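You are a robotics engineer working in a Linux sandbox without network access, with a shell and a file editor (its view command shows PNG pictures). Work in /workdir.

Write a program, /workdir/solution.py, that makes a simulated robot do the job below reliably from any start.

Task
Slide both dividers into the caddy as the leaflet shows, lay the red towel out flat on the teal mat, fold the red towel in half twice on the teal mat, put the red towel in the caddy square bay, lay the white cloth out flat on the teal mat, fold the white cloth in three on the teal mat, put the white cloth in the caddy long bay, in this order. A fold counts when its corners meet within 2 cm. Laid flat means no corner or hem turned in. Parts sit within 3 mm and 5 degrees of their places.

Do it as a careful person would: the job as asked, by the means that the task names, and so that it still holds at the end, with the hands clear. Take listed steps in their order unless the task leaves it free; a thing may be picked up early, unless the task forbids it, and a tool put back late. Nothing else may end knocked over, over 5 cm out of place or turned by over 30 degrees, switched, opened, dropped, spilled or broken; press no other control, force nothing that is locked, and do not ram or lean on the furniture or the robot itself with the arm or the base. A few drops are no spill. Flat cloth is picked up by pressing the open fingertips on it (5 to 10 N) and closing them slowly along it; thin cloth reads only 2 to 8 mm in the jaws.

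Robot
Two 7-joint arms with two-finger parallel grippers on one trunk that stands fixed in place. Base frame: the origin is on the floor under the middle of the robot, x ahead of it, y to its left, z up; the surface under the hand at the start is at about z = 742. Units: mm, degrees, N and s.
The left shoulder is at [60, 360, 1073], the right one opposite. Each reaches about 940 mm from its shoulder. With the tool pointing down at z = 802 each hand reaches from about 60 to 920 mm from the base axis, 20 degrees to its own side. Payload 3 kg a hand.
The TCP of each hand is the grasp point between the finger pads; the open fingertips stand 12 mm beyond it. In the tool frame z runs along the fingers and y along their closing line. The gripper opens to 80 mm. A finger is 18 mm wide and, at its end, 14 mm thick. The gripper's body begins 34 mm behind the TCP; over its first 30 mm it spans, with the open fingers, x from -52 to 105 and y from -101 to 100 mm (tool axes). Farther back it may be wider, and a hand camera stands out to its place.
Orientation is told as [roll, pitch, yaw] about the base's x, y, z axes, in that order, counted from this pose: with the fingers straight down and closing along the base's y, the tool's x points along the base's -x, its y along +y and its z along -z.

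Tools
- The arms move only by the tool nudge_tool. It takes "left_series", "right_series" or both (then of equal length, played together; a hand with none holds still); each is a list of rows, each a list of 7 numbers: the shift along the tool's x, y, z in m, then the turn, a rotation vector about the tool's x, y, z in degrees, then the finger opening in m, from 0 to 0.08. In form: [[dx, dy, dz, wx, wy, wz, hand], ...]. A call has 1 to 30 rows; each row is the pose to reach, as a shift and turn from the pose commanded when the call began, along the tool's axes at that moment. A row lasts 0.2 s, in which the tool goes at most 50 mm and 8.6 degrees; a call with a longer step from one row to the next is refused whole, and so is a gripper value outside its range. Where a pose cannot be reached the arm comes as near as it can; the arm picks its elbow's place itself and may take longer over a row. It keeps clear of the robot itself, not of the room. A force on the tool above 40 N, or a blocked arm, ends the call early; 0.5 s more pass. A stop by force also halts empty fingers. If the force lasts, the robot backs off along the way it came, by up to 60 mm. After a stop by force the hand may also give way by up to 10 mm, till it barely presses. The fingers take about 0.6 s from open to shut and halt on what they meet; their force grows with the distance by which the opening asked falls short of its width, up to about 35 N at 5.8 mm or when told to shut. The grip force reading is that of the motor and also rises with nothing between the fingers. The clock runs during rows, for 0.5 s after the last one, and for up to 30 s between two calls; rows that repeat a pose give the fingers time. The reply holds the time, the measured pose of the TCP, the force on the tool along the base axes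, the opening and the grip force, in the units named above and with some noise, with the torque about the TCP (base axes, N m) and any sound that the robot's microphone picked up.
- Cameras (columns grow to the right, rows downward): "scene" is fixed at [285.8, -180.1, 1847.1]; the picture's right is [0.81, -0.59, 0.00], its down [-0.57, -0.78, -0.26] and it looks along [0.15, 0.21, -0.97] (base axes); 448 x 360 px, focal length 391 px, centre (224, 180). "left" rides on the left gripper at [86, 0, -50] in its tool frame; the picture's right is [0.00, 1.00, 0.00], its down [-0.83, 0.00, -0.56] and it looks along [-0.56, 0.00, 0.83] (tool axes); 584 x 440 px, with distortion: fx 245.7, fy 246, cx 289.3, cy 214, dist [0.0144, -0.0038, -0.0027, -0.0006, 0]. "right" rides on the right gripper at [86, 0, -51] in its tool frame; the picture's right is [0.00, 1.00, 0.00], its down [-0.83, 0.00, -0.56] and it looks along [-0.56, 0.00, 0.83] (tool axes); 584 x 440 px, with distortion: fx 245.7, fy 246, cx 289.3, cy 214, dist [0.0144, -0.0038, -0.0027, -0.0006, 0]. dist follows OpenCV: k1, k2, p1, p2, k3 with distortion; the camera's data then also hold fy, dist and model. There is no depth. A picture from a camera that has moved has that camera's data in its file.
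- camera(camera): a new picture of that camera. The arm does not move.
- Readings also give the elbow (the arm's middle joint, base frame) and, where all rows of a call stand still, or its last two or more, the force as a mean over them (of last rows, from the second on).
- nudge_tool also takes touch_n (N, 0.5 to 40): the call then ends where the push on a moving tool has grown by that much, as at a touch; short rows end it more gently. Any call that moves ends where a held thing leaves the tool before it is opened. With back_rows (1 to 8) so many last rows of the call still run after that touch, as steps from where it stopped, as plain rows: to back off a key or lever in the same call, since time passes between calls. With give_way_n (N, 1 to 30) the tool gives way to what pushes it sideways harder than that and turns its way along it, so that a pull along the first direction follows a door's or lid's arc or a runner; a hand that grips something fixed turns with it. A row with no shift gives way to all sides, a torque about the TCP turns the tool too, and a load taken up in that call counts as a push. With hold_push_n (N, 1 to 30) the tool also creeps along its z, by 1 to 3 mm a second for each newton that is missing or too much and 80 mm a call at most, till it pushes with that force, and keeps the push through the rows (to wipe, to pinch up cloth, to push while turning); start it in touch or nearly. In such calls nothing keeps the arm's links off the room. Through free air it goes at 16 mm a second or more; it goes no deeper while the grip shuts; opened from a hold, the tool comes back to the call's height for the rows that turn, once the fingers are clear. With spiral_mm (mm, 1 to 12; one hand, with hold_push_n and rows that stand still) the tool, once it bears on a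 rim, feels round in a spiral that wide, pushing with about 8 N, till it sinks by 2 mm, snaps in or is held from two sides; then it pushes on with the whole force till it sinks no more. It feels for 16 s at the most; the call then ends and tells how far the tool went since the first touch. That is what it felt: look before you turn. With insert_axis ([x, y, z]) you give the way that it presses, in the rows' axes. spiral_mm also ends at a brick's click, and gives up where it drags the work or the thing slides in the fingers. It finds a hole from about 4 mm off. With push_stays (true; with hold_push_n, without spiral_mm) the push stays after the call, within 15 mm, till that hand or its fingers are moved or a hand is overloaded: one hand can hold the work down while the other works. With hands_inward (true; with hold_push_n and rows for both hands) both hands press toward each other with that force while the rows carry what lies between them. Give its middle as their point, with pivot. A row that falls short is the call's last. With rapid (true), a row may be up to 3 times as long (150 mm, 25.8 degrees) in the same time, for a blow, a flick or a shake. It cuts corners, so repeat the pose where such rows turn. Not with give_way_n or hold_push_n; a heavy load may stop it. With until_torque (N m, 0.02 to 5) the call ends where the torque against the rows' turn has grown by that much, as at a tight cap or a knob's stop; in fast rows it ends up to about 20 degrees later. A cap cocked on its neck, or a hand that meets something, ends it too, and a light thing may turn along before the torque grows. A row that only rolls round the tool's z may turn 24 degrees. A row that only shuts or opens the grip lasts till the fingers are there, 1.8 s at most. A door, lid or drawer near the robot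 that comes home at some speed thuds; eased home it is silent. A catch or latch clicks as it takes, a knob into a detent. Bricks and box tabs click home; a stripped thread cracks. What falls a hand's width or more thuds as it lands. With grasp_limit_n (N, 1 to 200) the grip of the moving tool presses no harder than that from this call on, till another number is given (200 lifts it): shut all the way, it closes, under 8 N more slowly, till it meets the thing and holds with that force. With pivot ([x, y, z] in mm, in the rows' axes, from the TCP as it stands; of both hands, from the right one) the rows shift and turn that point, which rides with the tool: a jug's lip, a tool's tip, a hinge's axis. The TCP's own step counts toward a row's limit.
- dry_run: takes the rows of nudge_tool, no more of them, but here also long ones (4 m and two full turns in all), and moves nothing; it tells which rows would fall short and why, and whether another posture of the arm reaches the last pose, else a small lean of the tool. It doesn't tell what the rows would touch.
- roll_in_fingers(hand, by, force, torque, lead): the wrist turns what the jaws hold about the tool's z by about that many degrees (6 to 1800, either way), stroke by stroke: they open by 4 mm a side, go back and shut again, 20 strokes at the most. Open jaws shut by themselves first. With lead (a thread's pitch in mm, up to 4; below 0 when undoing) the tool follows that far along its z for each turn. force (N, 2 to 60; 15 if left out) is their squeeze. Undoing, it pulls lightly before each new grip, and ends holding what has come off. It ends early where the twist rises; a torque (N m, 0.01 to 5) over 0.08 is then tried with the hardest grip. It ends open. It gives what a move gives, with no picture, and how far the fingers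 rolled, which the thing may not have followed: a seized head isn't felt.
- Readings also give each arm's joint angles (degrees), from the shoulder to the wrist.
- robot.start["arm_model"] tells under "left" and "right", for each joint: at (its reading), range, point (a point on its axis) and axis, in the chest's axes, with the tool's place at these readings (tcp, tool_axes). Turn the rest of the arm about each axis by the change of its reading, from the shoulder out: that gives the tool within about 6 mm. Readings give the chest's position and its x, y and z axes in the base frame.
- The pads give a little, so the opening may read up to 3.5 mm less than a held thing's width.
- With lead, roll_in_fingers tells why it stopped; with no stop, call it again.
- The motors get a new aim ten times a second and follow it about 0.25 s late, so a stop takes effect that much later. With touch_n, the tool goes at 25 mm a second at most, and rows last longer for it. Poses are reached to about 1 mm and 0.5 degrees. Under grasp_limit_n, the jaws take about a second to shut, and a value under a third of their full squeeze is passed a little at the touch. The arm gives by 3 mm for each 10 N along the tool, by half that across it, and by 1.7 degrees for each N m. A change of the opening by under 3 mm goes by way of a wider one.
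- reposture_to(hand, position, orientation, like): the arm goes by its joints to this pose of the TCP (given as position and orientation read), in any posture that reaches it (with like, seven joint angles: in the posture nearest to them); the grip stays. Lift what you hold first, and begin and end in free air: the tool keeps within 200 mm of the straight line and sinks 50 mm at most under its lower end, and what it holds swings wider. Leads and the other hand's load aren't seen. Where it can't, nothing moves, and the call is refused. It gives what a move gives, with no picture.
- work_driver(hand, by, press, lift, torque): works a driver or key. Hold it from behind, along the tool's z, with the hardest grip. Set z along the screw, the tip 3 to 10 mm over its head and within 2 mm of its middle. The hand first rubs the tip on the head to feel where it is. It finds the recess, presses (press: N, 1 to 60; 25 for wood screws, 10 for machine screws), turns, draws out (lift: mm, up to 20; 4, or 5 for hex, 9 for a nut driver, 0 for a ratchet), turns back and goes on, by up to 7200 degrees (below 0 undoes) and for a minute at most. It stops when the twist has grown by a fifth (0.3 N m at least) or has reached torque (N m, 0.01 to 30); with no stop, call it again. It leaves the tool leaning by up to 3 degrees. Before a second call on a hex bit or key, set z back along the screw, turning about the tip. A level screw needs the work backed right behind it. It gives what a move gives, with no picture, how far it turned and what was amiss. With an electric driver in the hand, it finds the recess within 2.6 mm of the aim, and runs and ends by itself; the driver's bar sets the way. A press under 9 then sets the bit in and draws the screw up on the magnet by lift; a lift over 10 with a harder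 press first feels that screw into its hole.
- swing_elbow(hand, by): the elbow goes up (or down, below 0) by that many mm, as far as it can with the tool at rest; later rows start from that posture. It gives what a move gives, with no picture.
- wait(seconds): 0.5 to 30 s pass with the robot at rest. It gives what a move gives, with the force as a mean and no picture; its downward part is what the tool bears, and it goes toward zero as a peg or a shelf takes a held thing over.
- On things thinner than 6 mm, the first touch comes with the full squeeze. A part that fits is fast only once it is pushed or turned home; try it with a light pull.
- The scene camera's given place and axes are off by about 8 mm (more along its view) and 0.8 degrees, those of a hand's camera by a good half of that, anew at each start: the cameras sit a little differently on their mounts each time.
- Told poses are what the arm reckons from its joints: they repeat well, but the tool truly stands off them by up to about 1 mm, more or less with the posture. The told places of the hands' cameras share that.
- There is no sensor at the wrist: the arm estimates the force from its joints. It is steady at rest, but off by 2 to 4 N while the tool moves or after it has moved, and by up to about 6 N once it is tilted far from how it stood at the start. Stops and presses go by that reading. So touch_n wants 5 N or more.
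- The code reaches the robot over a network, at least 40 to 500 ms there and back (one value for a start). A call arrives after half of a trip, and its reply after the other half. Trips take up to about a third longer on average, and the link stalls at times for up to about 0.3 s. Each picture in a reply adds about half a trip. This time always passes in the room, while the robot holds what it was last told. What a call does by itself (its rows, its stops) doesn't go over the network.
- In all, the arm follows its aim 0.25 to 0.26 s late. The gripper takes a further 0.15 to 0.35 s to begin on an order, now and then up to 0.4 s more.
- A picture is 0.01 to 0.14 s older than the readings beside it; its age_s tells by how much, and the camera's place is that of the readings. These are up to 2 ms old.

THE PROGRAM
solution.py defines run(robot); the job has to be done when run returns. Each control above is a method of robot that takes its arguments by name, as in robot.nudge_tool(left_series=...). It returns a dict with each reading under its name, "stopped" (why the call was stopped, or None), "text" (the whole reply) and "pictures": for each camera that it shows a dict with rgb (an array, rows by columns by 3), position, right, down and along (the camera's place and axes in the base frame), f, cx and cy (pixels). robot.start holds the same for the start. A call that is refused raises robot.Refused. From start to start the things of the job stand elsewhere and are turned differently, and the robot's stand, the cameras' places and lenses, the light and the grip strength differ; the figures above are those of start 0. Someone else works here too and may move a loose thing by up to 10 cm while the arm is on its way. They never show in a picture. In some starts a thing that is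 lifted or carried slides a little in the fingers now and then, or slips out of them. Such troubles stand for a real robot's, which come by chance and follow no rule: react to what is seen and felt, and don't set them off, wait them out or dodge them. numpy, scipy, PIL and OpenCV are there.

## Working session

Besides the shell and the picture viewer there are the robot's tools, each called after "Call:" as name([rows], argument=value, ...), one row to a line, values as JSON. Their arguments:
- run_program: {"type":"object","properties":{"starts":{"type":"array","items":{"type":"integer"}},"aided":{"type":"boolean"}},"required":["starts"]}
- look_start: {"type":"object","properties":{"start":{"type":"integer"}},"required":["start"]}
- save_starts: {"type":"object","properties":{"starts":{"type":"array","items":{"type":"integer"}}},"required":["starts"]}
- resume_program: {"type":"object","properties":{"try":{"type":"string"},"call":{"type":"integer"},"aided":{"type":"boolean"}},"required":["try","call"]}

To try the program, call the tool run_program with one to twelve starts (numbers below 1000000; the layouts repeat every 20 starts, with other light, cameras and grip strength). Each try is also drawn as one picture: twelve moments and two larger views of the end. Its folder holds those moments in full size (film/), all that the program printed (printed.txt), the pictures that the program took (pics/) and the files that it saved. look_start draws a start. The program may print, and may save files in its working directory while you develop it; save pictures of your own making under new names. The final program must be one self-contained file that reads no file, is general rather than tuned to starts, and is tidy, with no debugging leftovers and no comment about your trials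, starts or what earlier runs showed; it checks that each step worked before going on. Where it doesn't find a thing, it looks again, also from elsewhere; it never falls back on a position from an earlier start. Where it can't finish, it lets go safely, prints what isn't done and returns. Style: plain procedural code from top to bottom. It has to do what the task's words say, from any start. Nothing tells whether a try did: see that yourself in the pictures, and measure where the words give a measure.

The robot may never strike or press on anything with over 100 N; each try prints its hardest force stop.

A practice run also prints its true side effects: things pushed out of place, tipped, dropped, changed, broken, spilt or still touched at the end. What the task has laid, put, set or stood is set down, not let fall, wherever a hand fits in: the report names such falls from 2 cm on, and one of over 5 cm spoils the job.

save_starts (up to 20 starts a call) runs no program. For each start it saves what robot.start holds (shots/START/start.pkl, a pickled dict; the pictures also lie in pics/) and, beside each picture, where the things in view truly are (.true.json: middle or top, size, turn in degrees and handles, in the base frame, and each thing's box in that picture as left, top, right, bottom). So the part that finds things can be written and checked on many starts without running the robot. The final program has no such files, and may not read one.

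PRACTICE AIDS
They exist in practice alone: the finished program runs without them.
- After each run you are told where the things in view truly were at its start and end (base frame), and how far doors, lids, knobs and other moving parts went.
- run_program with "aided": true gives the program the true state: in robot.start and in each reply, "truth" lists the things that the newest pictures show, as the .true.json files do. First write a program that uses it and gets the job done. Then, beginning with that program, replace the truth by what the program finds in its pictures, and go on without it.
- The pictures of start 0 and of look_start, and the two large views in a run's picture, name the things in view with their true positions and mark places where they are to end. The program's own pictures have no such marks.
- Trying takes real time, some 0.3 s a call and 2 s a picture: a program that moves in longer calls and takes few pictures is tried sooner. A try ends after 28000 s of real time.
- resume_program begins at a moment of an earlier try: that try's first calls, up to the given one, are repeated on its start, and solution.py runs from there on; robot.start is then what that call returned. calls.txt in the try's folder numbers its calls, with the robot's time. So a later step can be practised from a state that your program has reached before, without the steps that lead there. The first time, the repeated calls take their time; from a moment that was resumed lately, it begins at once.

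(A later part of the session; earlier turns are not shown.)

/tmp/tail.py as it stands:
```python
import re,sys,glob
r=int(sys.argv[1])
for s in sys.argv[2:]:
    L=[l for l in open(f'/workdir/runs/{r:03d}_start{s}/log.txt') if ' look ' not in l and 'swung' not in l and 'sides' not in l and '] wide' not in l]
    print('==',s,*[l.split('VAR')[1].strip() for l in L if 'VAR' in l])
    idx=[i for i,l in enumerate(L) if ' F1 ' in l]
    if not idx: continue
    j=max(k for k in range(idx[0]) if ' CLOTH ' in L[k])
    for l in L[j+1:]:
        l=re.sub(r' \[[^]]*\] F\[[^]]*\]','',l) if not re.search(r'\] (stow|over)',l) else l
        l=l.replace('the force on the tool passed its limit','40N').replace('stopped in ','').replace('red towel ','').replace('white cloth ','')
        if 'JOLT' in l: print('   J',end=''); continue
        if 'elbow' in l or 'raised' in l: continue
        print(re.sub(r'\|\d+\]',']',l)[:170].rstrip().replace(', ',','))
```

View /workdir/v/a.png

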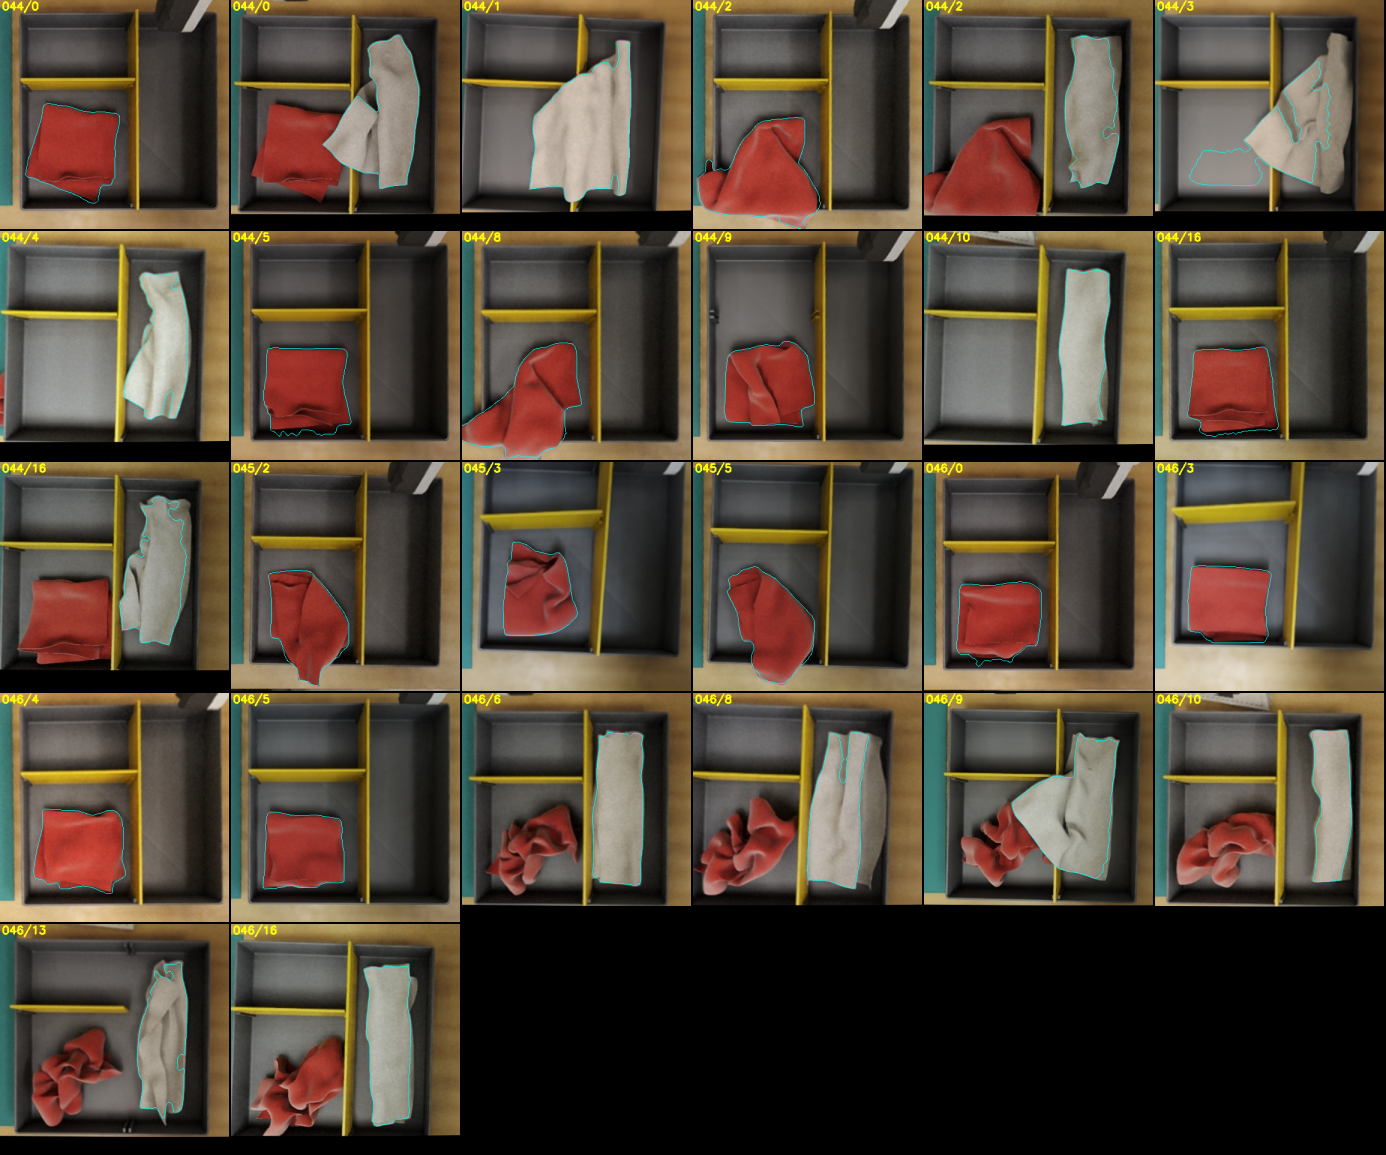

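```bash
cd /workdir/dev; cat p40_dividers.py
```

```text
# ---------------------------------------------------------------- the dividers
# A plate is a dict of its middle, its length and its frame: along it, through it, and up its height.

def standing_plate(kind, xy, angle, top):
    return {"middle": at(xy, top - DIVIDER_HEIGHT / 2), "length": DIVIDER_LENGTH[kind],
            "frame": Rotation.from_euler("z", angle, degrees=True).as_matrix()}


def plate_point(plate, along=0.0, through=0.0, up=0.0):
    return plate["middle"] + plate["frame"] @ [along, through, up]


def plate_corners(plate, margin=0.0):
    half = np.array([plate["length"], DIVIDER_THICKNESS, DIVIDER_HEIGHT]) / 2 + margin
    return np.array([plate_point(plate, *(half * signs)) for signs in itertools.product((-1, 1), repeat=3)])


def shifted(plate, change):
    """The plate shifted along and turned about its own axes."""
    return dict(plate, middle=plate_point(plate, *change[:3]),
                frame=plate["frame"] @ Rotation.from_rotvec(change[3:], degrees=True).as_matrix())


def seated_plate(kind):
    """Where the leaflet has this divider."""
    caddy = STATE["caddy"]
    top = rim_level() - CADDY_HEIGHT + CADDY_WALL + DIVIDER_HEIGHT
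    if kind == "long":
        return standing_plate(kind, in_caddy(caddy, 0, LONG_SLOT), caddy["angle"], top)
    left = (LONG_SLOT + DIVIDER_THICKNESS / 2 + CADDY_SIZE / 2 - CADDY_WALL) / 2
    return standing_plate(kind, in_caddy(caddy, SHORT_SLOT, left), caddy["angle"] - 90, top)


def plate_edges(view, plate, reach):
    """The plate's outline in a picture: for each edge, its ends in the plate's axes and its pixels."""
    half = np.array([plate["length"], DIVIDER_THICKNESS, DIVIDER_HEIGHT]) / 2
    signal = light(view, (0, 0.2, -1))
    near_yellow = ndimage.binary_dilation(colour_mask(view["rgb"], "yellow"), iterations=5).astype(np.float32)
    eye = (view["place"] - plate["middle"]) @ plate["frame"]
    for (a, b, run), sign_a, sign_b in itertools.product(((0, 1, 2), (1, 2, 0)), (-1, 1), (-1, 1)):
        ends = np.zeros((2, 3))
        ends[:, a], ends[:, b], ends[:, run] = sign_a * half[a], sign_b * half[b], (-half[run], half[run])
        if (sign_a * eye[a] > half[a]) == (sign_b * eye[b] > half[b]):
            continue
        start, end = (plate_point(plate, *point) for point in ends)
        pixels = edge_pixels(view, signal, start, end, unit(plate["middle"] - (start + end) / 2), reach, 1.0)
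        if len(pixels):
            inward = np.cross(start - view["place"], end - view["place"]) @ (plate["middle"] - view["place"]) > 0
            yield ends if inward else ends[::-1], pixels[sample(near_yellow, pixels[None])[0] > 0.5]


def fit_plate(views, plate, free, reaches):
    """Fit the plate to its yellow outline, changing only the free ones of its six freedoms and allowing for blur.

    Returns the plate and how many points of the outline agree with it.
    """
    for reach in reaches:
        edges = [(view, *edge) for view in views for edge in plate_edges(view, plate, reach)]

        def moved(values):
            change = np.zeros(6)
            change[list(free)] = values[1:]
            return shifted(plate, change)

        def errors(values):
            trial = moved(values)
            return np.concatenate([values[:1], values[1:] / 30] + [
                misses(view, pixels, plate_point(trial, *ends[0]), plate_point(trial, *ends[1])) - values[0]
                for view, ends, pixels in edges])

        best = least_squares(errors, np.zeros(len(free) + 1), loss="cauchy", f_scale=max(0.6, reach / 4), max_nfev=25).x
        agreeing = int(np.sum(np.abs(errors(best)[len(best):]) < 1.0))
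        plate = moved(best)
    return plate, agreeing


def spot_divider(view, kind):
    """The two ends of the middle line of the divider's picture, as points at about its height; or None."""
    yellow = (ndimage.binary_closing(colour_mask(view["rgb"], "yellow"), iterations=2) & (view["free"] > 0)).astype(np.uint8)
    if kind == "short":
        cv2.fillConvexPoly(yellow, cv2.convexHull(pixels_of(view, plate_corners(seated_plate("long"), 3)).astype(np.int32)), 0)
    level = STATE["mat"]["z"] + DIVIDER_HEIGHT / 2
    for part in blobs(yellow, 120):
        middle, angle, length, width = box_round(on_plane(view, np.argwhere(part)[:, ::-1], level * UP)[:, :2])
        if 0.75 < length / DIVIDER_LENGTH[kind] < 1.25 and width < 85:
            return np.array([at(middle + way * length / 2 * towards(angle), level) for way in (-1, 1)])
    return None


def sight_divider(kind, views):
    """The divider as it stands or lies, from two views across it; or None."""
    lines, guesses = [spot_divider(view, kind) for view in views], []
    for line in (line for line in lines if line is not None):
        guesses.append(standing_plate(kind, line.mean(axis=0), heading(line[1] - line[0]), line[0, 2] + DIVIDER_HEIGHT / 2))
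    if len(guesses) == 2:
        ends = on_plane(views[0], pixels_of(views[0], lines[0]), views[1]["place"], np.cross(*(lines[1] - views[1]["place"])))
        along = unit(ends[1] - ends[0])
        through = unit(np.cross(UP, along))
        plate = dict(guesses[0], middle=ends.mean(axis=0), frame=np.column_stack([along, through, np.cross(along, through)]))
        guesses += [shifted(plate, [0, 0, 0, roll, 0, 0]) for roll in (0, 90, -45, 45)]
    plate, agreeing = max((fit_plate(views, guess, range(6), (9, 4, 2)) for guess in guesses), key=lambda fit: fit[1], default=(None, 0))
    if plate: log("sighted", plate["middle"], heading(plate["frame"][:, 0]), "up", plate["frame"][:, 2] * 100, agreeing)  #D
    return shifted(plate, [0, 0, 0, 180 * (plate["frame"][2, 2] < 0), 0, 0]) if agreeing >= 140 else None


def find_divider(kind):
    for aside in (130, 70):
        ends = search(lambda view: spot_divider(view, kind), kind + " divider")
        middle, sideways = ends.mean(axis=0)[:2], across(unit(ends[1] - ends[0]))
        hand = nearer_hand(middle)
        park(other(hand))
        spots = [np.minimum(middle + way * aside * sideways, [640, 500]) for way in (1, -1)]
        plate = sight_divider(kind, [look_down(hand, spot, 350) for spot in spots])
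        tshow(kind + " divider")  #D
        if plate is not None:
            return plate
    raise Trouble(f"the {kind} divider was not made out")


def by_its_ribs(view, plate, turn_axes):
    """The long divider, seen edge on, with its frame turned over about one of these axes if its ribs ask for that."""
    plate = fit_plate([view], plate, (0, 1, 5), (8, 3))[0]
    blueness = tints(view["rgb"])[1]
    ways = [shifted(plate, [0, 0, 0, *turn]) for turn in np.vstack([np.zeros(3), 180 * np.eye(3)[turn_axes]])]
    ribs = [sample(blueness, pixels_of(view, [[plate_point(way, SHORT_SLOT + along, through, 0)
                                               for along in (-5, -4, 4, 5) for through in (5, 6, 7)]])).mean() for way in ways]
    log("ribs", np.array(ribs) * 10)  #D
    return ways[int(np.argmin(ribs))]


def in_hand(hand, plate):
    return dict(plate, middle=(plate["middle"] - position(hand)) @ axes(hand), frame=axes(hand).T @ plate["frame"])


def as_gripped(hand, plate):
    """The plate in the hand's axes, squared up and centred as the shut fingers leave it."""
    held = in_hand(hand, plate)
    return dict(held, middle=held["middle"] * [1, 0, 1], frame=np.round(held["frame"]))


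def out_of_hand(hand, held):
    return dict(held, middle=position(hand) + axes(hand) @ held["middle"], frame=axes(hand) @ held["frame"])


def hand_for(held, plate, raised=0.0):
    """The waypoint that puts the held plate in the given one's place, or so much above it."""
    pose = plate["frame"] @ held["frame"].T
    return plate["middle"] + raised * UP - pose @ held["middle"], pose


def check_holding(hand):
    if not holding(hand):
        raise Trouble("the divider is not in the fingers")


def tool_axes(camera_side, pointing):
    """Tool axes with the fingers pointing this way and the camera as near as can be to that side."""
    closing = unit(np.cross(pointing, camera_side))
    return np.column_stack([np.cross(closing, unit(pointing)), closing, unit(pointing)])


def not_too_steep(direction, most=24.0):
    """The direction, brought to within that angle of the vertical."""
    lean = min(math.acos(min(unit(direction)[2], 1.0)), math.radians(most))
    return at(math.sin(lean) * unit(direction[:2]), math.cos(lean))


def pick_up_lying(plate):
    """Grip the lying divider across its breadth, towards one end and with the camera over that end, and lift it."""
    off_middle = min(75.0, plate["length"] / 2 - 24)
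    if abs(plate["frame"][2, 1]) > 0.95 and plate["middle"][2] < STATE["mat"]["z"] + 8:
        along, through = at(unit(plate["frame"][:2, 0]), 0), UP * np.sign(plate["frame"][2, 1])
        plate = dict(plate, middle=at(plate["middle"], STATE["mat"]["z"] + 2), frame=np.column_stack([along, through, np.cross(along, through)]))
    normal = plate["frame"][:, 1] * np.sign(plate["frame"][2, 1])
    options = []
    for hand, way in itertools.product(HANDS, (1, -1)):
        outward = way * plate["frame"][:, 0]
        spot, pose = plate["middle"] + off_middle * outward + (TIP - 3) * normal, tool_axes(outward, -not_too_steep(normal))
        cost = (100 * (hand == "right") + 10 * max(abs(stretch_to(hand, spot) - 560) - 200, 0) + 3 * max(spot[0] - 620, 0)
                + abs(yaw_and_lean(hand, pose)[0] + 60 * SIDE[hand]))
        options.append((cost, hand, spot, pose))
    _, hand, spot, pose = min(options, key=lambda option: option[0])
    park(other(hand))
    swing(hand, spot + 150 * UP, pose)
    go({hand: [(spot + 150 * UP, pose, 80.0), (spot - 24 * pose[:, 2],)]}, rest=1)
    move({hand: (spot + 8 * pose[:, 2],)}, step=3.0, touch_n=6)
    set_grip({hand: 0.0}, 2)
    show("across", [hand])  #D
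    if not 40 < opening(hand) < 58:
        set_grip({hand: 80.0})
        raise Trouble("the lying divider was not caught")
    held = in_hand(hand, plate)
    go({hand: (position(hand) + 110 * UP,)}, step=15.0)
    return hand, dict(held, middle=np.array([held["middle"][0], 0.0, TIP - 2.5]), frame=np.round(held["frame"]))


def take_lying(kind, plate):
    """Pick up a lying divider and pass it to the other hand, which takes it by its upper edge; returns that hand and its hold."""
    giver, held = pick_up_lying(plate)
    taker, middle = other(giver), at(on_mat(-5, -20), STATE["mat"]["z"] + 190)
    normal, rising = unit([0, SIDE[giver], 1]), unit([0, -SIDE[giver], 1])
    first = 1 if axes(giver)[0, 0] > 0 else -1
    for way in (first, -first):
        outward, level = np.array([way, 0.0, 0.0]), tool_axes([way, 0, 0], -UP)
        go({giver: [(middle - pose @ held["middle"], pose) for pose in (level, tool_axes(outward, -normal))]}, step=24.0, rest=1)
        check_holding(giver)
        plate = out_of_hand(giver, held)
        if kind == "short":
            plate = shifted(plate, [0, 0, 0, 180 * (plate["frame"][:, 2] @ rising < 0), 0, 0])
            break
        pose = tool_axes([-1, 0, 0], -rising)
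        swing(taker, plate["middle"] + 230 * rising + [130, 0, 0], pose)
        go({taker: (plate["middle"] + 230 * rising + [130, 0, 0], pose, 80.0)}, rest=1)
        plate = by_its_ribs(look(taker), plate, [0, 1, 2])
        if plate["frame"][:, 2] @ rising > 0:
            break
        park(taker)
    spot, pose = plate["middle"] - abs(held["middle"][0]) * outward + (DIVIDER_HEIGHT / 2 - 11) * rising, tool_axes(-outward, -rising)
    swing(taker, spot + 130 * rising, pose)
    go({taker: [(spot + 130 * rising, pose, 36.0), (spot + 50 * rising,)]}, rest=1)
    if move({taker: (spot,)}, step=10.0, rest=1):
        raise Trouble("the hands met as they passed the divider on")
    set_grip({taker: 0.0}, 2)
    show("passed"); tshow(kind + " divider")  #D
    check_holding(taker)
    held = as_gripped(taker, plate)
    set_grip({giver: 72.0})
    go({giver: (position(giver) + 110 * normal,)}, step=20.0)
    park(giver)
    go({taker: (middle - 30 * UP, tool_axes(-outward, -UP))}, step=24.0)
    return taker, held


def take_standing(hand, plate, goal):
    """Grip the standing plate by its upper edge, at a spot that the hand can also bring to the goal, and lift it."""
    options = []
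    for along, way in itertools.product(np.arange(-plate["length"] / 2 + 42, plate["length"] / 2 - 41, 7.0), (1, -1)):
        if plate["length"] > 200 and abs(along - SHORT_SLOT) < 24:
            continue
        yaws = [wrapped(heading(-way * each["frame"][:, 0]), -70 * SIDE[hand]) for each in (plate, goal)]
        stretch = max(stretch_to(hand, plate_point(each, along)) for each in (plate, goal))
        options.append((abs(along) + 10 * max(stretch - REACH + 14, 0) + sum(abs(yaw + 40 * SIDE[hand]) for yaw in yaws), along, way))
    _, along, way = min(options)
    spot, rising = plate_point(plate, along, 0, DIVIDER_HEIGHT / 2 - 11), plate["frame"][:, 2]
    rising = not_too_steep(rising) if rising[2] < 0.99 else UP
    go({hand: (spot + 70 * rising, tool_axes(way * plate["frame"][:, 0], -rising), 24.0)})
    if move({hand: (spot,)}, step=14.0, rest=1):
        raise Trouble("the fingers met something over the divider")
    set_grip({hand: 0.0}, 2)
    check_holding(hand)
    held = as_gripped(hand, plate)
    go({hand: (spot + 70 * UP,)}, step=15.0)
    return held


def look_along(hand, held):
    """Measure the caddy across the plate with the holding hand's camera, first setting that by the plate, which runs midway between the fingers."""
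    view = look(hand)
    half = np.array([[0.0, DIVIDER_THICKNESS / 2, 0.0], [0.0, -DIVIDER_THICKNESS / 2, 0.0]]) @ axes(hand).T
    plate = out_of_hand(hand, held)
    middle = (position(hand) - plate["middle"]) @ plate["frame"][:, 0]
    run = np.sign(axes(hand)[:, 0] @ plate["frame"][:, 0])
    start, end = (plate_point(plate, middle + run * reach, 0, DIVIDER_HEIGHT / 2) for reach in (30, 70))
    flanks = [edge_pixels(view, light(view, (0, 0.2, -1)), start + side, end + side, -unit(side), 12, 1.0) for side in half]
    if min(len(flank) for flank in flanks) >= 15:
        offset = np.mean([np.median((on_plane(view, flank, start, plate["frame"][:, 2]) - start) @ axes(hand)[:, 1]) for flank in flanks])
        log("through", offset * 10, [len(flank) for flank in flanks])  #D
        if abs(offset) < 3:
            STATE["mount"][hand] = STATE["mount"][hand] + offset * np.array([-1.15, 0, 0, 0, 0.22, 0])
            view = mounted(view, STATE["mount"][hand])
    caddy = fit_caddy(view, STATE["caddy"], unit(plate["frame"][:2, 1]))
    log("along", caddy and (caddy["middle"].round(2).tolist(), round(float(caddy["angle"]), 2)))  #D
    STATE["caddy"] = caddy or STATE["caddy"]
    return caddy is not None


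def look_from_side(hand, held):
    """Measure with the other hand's camera, against the caddy, how far along, how high and how level the plate is held."""
    plate = out_of_hand(hand, held)
    sideways = plate["frame"][:, 1] * -SIDE[hand] * np.sign(plate["frame"][1, 1])
    go({other(hand): (*camera_pose(plate["middle"] + 320 * sideways + 200 * UP, heading(-sideways), -24.0), 80.0)}, rest=1)
    view = look(other(hand))
    yellow = ndimage.binary_opening(colour_mask(view["rgb"], "yellow"))
    points = (on_plane(view, np.argwhere(yellow)[:, ::-1], plate["middle"], sideways) - plate["middle"]) @ plate["frame"]
    points = points[(np.abs(points[:, 0]) < plate["length"] / 2 + 30) & (np.abs(points[:, 2]) < 40 + 0.2 * np.abs(points[:, 0]))]
    if len(points) < 400:
        raise Trouble("the divider was not seen in the fingers")
    middle, angle, _, _ = box_round(points[:, [0, 2]])
    plate, agreeing = max((fit_plate([view], guess, (0, 1, 2, 4), (7, 3, 2))
                           for guess in (plate, shifted(plate, [middle[0], 0, middle[1], 0, -angle, 0]))), key=lambda fit: fit[1])
    caddy = fit_caddy(view, STATE["caddy"], towards(STATE["caddy"]["angle"]))
    if agreeing < 60 or caddy is None:
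        raise Trouble("the divider was not made out over the caddy")
    plate["middle"] = plate["middle"] - at(caddy["middle"] - STATE["caddy"]["middle"], 0)
    sight = plate["middle"] - view["place"]
    plate["middle"] = plate["middle"] + sight * ((position(hand) - plate["middle"]) @ sideways) / (sight @ sideways)
    new = in_hand(hand, plate)
    log("side", agreeing, "caddy err", caddy["middle"] - STATE["caddy"]["middle"], "d", new["middle"] - held["middle"], Rotation.from_matrix(new["frame"] @ held["frame"].T).as_rotvec(degrees=True), "now", out_of_hand(hand, new)["middle"])  #D
    change = (new["middle"] - held["middle"]) * [1, 0, 1]
    trust = 0.5 if held["length"] < 200 and np.linalg.norm(change) < 3 else 1.0
    return dict(new, middle=held["middle"] + trust * change)


def aim_divider(hand, kind, held):
    """Bring the held divider over the caddy, measure both, and bring it over its slots."""
    clear, caddy = CADDY_HEIGHT + 38, STATE["caddy"]
    lengthwise = standing_plate(kind, in_caddy(caddy, 0, LONG_SLOT if kind == "long" else 62.0), caddy["angle"], rim_level() + 14)
    if kind == "short" and abs(yaw_and_lean(hand, hand_for(held, seated_plate(kind))[1])[0] + 90 * SIDE[hand]) > 90:
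        held = shifted(held, [0, 0, 0, 0, 0, 180])
    if kind == "short" and hand_for(held, lengthwise)[1][0, 0] > 0:
        lengthwise = shifted(lengthwise, [0, 0, 0, 0, 0, 180])
    hover, pose = hand_for(held, lengthwise, clear)
    go({hand: [(at(position(hand), hover[2]),), (hover, pose)]}, step=30.0, rest=1)
    check_holding(hand)
    if not look_along(hand, held):
        raise Trouble("the caddy is not where it was")
    held = look_from_side(hand, held)
    tshow(kind + " divider")  #D
    if kind == "short":
        park(other(hand))
    go({hand: hand_for(held, seated_plate(kind), clear)}, step=30.0, rest=1)
    check_holding(hand)
    if kind == "short":
        look_along(hand, held)
    return held


def plate_width(view):
    """How broad the held plate shows to its own hand's camera, which changes at once if it shifts in the fingers."""
    return (colour_mask(view["rgb"], "yellow") & (tints(view["rgb"])[1] < -0.6))[60:160, 200:380].sum() / 100


def slide_in(hand, kind, held):
    """Lower the held divider into its slots, one end first, aiming afresh and a little to one side whenever it catches."""
    depth, doubted, watchful = CADDY_HEIGHT - CADDY_WALL, None, True
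    for along, through, turn in ((0, 0, 0), (0, 0, 0), (0, 0.8, 0.25), (0, -0.8, -0.25), (1.5, -0.8, 0.25), (-1.5, 0.8, -0.25)):
        try:
            held = aim_divider(hand, kind, held)
        except Trouble as trouble:
            log("TROUBLE aim", trouble); show()  #D
            check_holding(hand)
            print(f"{kind} divider: {trouble}")
            find_caddy()
            continue
        if doubted is not None and np.abs(plate_corners(held) - plate_corners(doubted)).max() < 2.5:
            watchful = False
        goal = shifted(seated_plate(kind), [along, through, 0, 0, 0, turn])
        if kind == "long":
            far = np.sign(held["middle"] @ held["frame"][:, 0])
            steps = [(shifted(goal, [far * lead, 0, 0, 0, 3 * far, 0]), depth + rise) for lead, rise in ((-1.5, 12), (-1.5, -3), (1, -3))]
        else:
            steps = [(shifted(goal, [lead, 0, 0, 0, 0, 0]), depth + rise) for lead, rise in ((-2.5, 18), (-2.5, 6), (0, 4))]
        go({hand: hand_for(held, steps[0][0], steps[0][1] + 8)}, step=15.0)
        settle(hand, *hand_for(held, *steps[0]))
        show("settled", [hand]); log("want", hand_for(held, *steps[0])[0])  #D
        before = plate_width(look(hand))
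        tshow(kind + " divider")  #D
        why = move({hand: [hand_for(held, *step) for step in steps[1:] + [(goal, depth - 16)]]}, step=3.0, touch_n=10)
        after = plate_width(look(hand))
        show("entered", [hand]); log("width", before, after); tshow(kind + " divider")  #D
        check_holding(hand)
        doubted = held if watchful and not why and abs(after - before) > max(0.11 * before, 2.0) else None
        if why or doubted:
            continue
        for _ in range(2):
            move({hand: hand_for(held, goal, -6.0)}, step=5.0, touch_n=10)
            show("bottom", [hand]); tshow(kind + " divider")  #D
            if out_of_hand(hand, held)["middle"][2] - goal["middle"][2] < 6:
                return
    raise Trouble(f"the {kind} divider does not go into its slots")


def end_rises(hand, kind):
    """How far the divider's upper edge stands above its place near its two ends, seen slantwise."""
    goal = seated_plate(kind)
    sideways = goal["frame"][:2, 1] * np.sign((SHOULDER[hand] - goal["middle"][:2]) @ goal["frame"][:2, 1])
    spot = at(goal["middle"][:2] + 190 * sideways, goal["middle"][2] + 230)
    go({hand: [(at(position(hand), max(position(hand)[2], spot[2] - 120)),), (*camera_pose(spot, heading(-sideways), 0.0), 80.0)]}, rest=1)
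    rises = rises_in(look(hand), kind)
    log("seated?", rises); tshow(kind + " divider")  #D
    return rises


def rises_in(view, kind):
    goal, heights = seated_plate(kind), np.arange(-20, 45, 0.5)
    behind = -np.sign((view["place"] - goal["middle"]) @ goal["frame"][:, 1]) * DIVIDER_THICKNESS / 2
    yellow = colour_mask(view["rgb"], "yellow").astype(np.float32)
    rises = []
    for end in (-1, 1):
        grid = [[plate_point(goal, end * (goal["length"] / 2 - inset), behind, DIVIDER_HEIGHT / 2 + height) for inset in (26, 32, 38)]
                for height in heights]
        rises.append(max(heights[sample(yellow, pixels_of(view, grid)).mean(axis=1) > 0.4], default=heights[0]))
    return np.array(rises)


def press_home(hand, kind, end):
    """Press the divider down near one end with the shut fingertips."""
    goal = seated_plate(kind)
    spot = plate_point(goal, end * (goal["length"] / 2 - 45), 0, DIVIDER_HEIGHT / 2 + TIP)
    hand = hand if stretch_to(hand, spot) < REACH - 14 else other(hand)
    park(other(hand))
    go({hand: [(spot + 120 * UP, turned(easy_yaw(hand, goal["frame"][:2, 0])), 0.0), (spot + 36 * UP,)]}, rest=1)
    move({hand: (spot - 3 * UP,)}, step=4.0, touch_n=12)
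    park(hand)


def take_divider(kind):
    """Find the divider and get it into a hand by its upper edge; returns that hand and its hold."""
    plate = find_divider(kind)
    if plate["frame"][2, 2] < 0.7:
        return take_lying(kind, plate)
    hand = "left" if stretch_to("left", plate["middle"]) < REACH - 10 else "right"
    park(other(hand))
    if kind == "long":
        plate = by_its_ribs(look_down(hand, plate["middle"][:2], 300), plate, [2])
    return hand, take_standing(hand, plate, seated_plate(kind))


def fit_divider(kind):
    """Slide the divider into its slots and see that it sits there."""
    for _ in range(4):
        try:
            hand, held = take_divider(kind)
            slide_in(hand, kind, held)
            set_grip({hand: 20.0})
            go({hand: (position(hand) + 60 * UP,)})
            park(other(hand))
            rises = end_rises(hand, kind)
            if rises.max() > 6 and rises.min() > -10:
                press_home(hand, kind, 2 * int(np.argmax(rises)) - 1)
                rises = end_rises(hand, kind)
            if -10 < rises.min() and rises.max() < 8:
                return
        except Trouble as trouble:
            print(f"{kind} divider: {trouble}")
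            log("TROUBLE", trouble); show(); tshow(kind + " divider"); tshow("caddy")  #D
            let_go()
    raise Trouble(f"the {kind} divider is not in its place")
```

```bash
cd /workdir; for s in 0 3 4 5; do python3 /tmp/tail.py 46 $s | grep -E "pinched|square|hang|stow" | tail -6 | cut -c1-190; done; grep -n "def holding" -A2 dev/p10_motion.py; cat dev/ed.py; cat dev/mk.sh
```

```text
[277] pinched l: [443.4,-19.4,755.8] w3.6 g35.1
[318] pinched l: [472.6,184.2,757.5] w4.8 g35.0 r: [475.3,83.9,758.9] w4.4 g34.4
[324] square [468.7,135.5] 61.6
[324] hang [[463,189,804],[437,183,811],[464,201,793],[462,182,789]] open 10.0 top 918.0
[338] stow l: [462.6,-181.1,769.4] [-0.5,-2.2,-90.1] F[-2.1,-6.2,0.9] w4.2 g34.6 r: [461.2,-284.6,770.0] [0.7,-14.7,89.8] F[-4.0,4.6,4.2] w4.0 g34.8
[338] hang [[386,-175,747],[392,-179,769],[383,-161,746],[371,-183,751]] open 21.0 top 793.0
[243] pinched r: [442.7,119.5,755.9] w5.2 g4.7
[284] pinched l: [464.2,21.5,759.0] w5.2 g5.7 r: [460.2,-80.0,757.4] w6.1 g12.2
[289] square [455.9,-30.7] 79.9
[289] hang [[438,-84,827],[468,-60,835],[456,-78,806],[456,-84,850]] open 10.0 top 935.0
[297] stow l: [469.4,-177.8,770.7] [-0.2,-17.1,-90.1] F[-1.8,-1.6,0.5] w4.9 g4.7 r: [468.2,-283.5,770.8] [-1.0,1.2,90.1] F[-5.8,2.6,3.6] w4.3 g27.3
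[297] hang [[393,-289,753],[394,-274,745],[380,-284,756],[422,-291,745]] open 19.0 top 792.0
[280] pinched l: [427.9,-23.0,756.5] w5.0 g6.9
[319] pinched l: [460.4,187.0,757.9] w2.8 g26.6 r: [466.0,84.4,759.2] w4.0 g27.3
[324] square [458.4,136.6] 84.8
[324] hang [[484,150,785],[433,193,818],[447,202,813],[488,161,794]] open 12.0 top 935.0
[337] stow l: [478.2,-180.7,769.1] [-0.5,-2.0,-90.0] F[-1.6,-4.7,-1.8] w2.8 g27.1 r: [478.5,-285.7,769.2] [0.5,-14.3,89.9] F[-1.1,3.7,2.6] w3.5 g26.9
[337] hang [[377,-198,749],[387,-172,754],[395,-155,745],[410,-170,748]] open 23.0 top 784.0
[284] pinched l: [414.7,-15.0,755.9] w3.5 g22.6
[323] pinched l: [448.5,175.1,757.8] w7.0 g10.0 r: [444.2,74.4,758.7] w6.2 g11.7
[328] square [440.9,126.5] 56.6
[328] hang [[449,182,787],[405,180,828],[429,196,801],[432,195,821]] open 10.0 top 922.0
[340] stow l: [456.9,-180.4,770.9] [-0.4,-2.4,-89.9] F[-1.1,-3.9,0.5] w4.5 g23.4 r: [457.2,-284.9,769.1] [0.7,-14.2,90.4] F[-1.1,3.1,-0.3] w5.0 g22.5
[340] hang [[374,-173,745],[403,-175,773],[382,-161,755],[395,-168,751]] open 18.0 top 802.0
64:def holding(hand):
65-    return STATE["grip"][hand] == 0 and opening(hand) > 0.8
66-
class Ed:
    def __init__(s,f): s.f='/workdir/dev/'+f; s.s=open(s.f).read()
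    def sub(s,a,b):
        assert s.s.count(a)==1,(s.s.count(a),a); s.s=s.s.replace(a,b)
    def span(s,a,b,new):
        assert s.s.count(a)==1,(s.s.count(a),a); i=s.s.index(a); j=s.s.index(b,i) if b else len(s.s); s.s=s.s[:i]+new+s.s[j:]
    def save(s): open(s.f,'w').write(s.s)
#!/bin/bash
cd /workdir/dev; cat p[0-8][0-9]_*.py dbg.py $@ > ../solution.py; python3 -m py_compile ../solution.py; date
```

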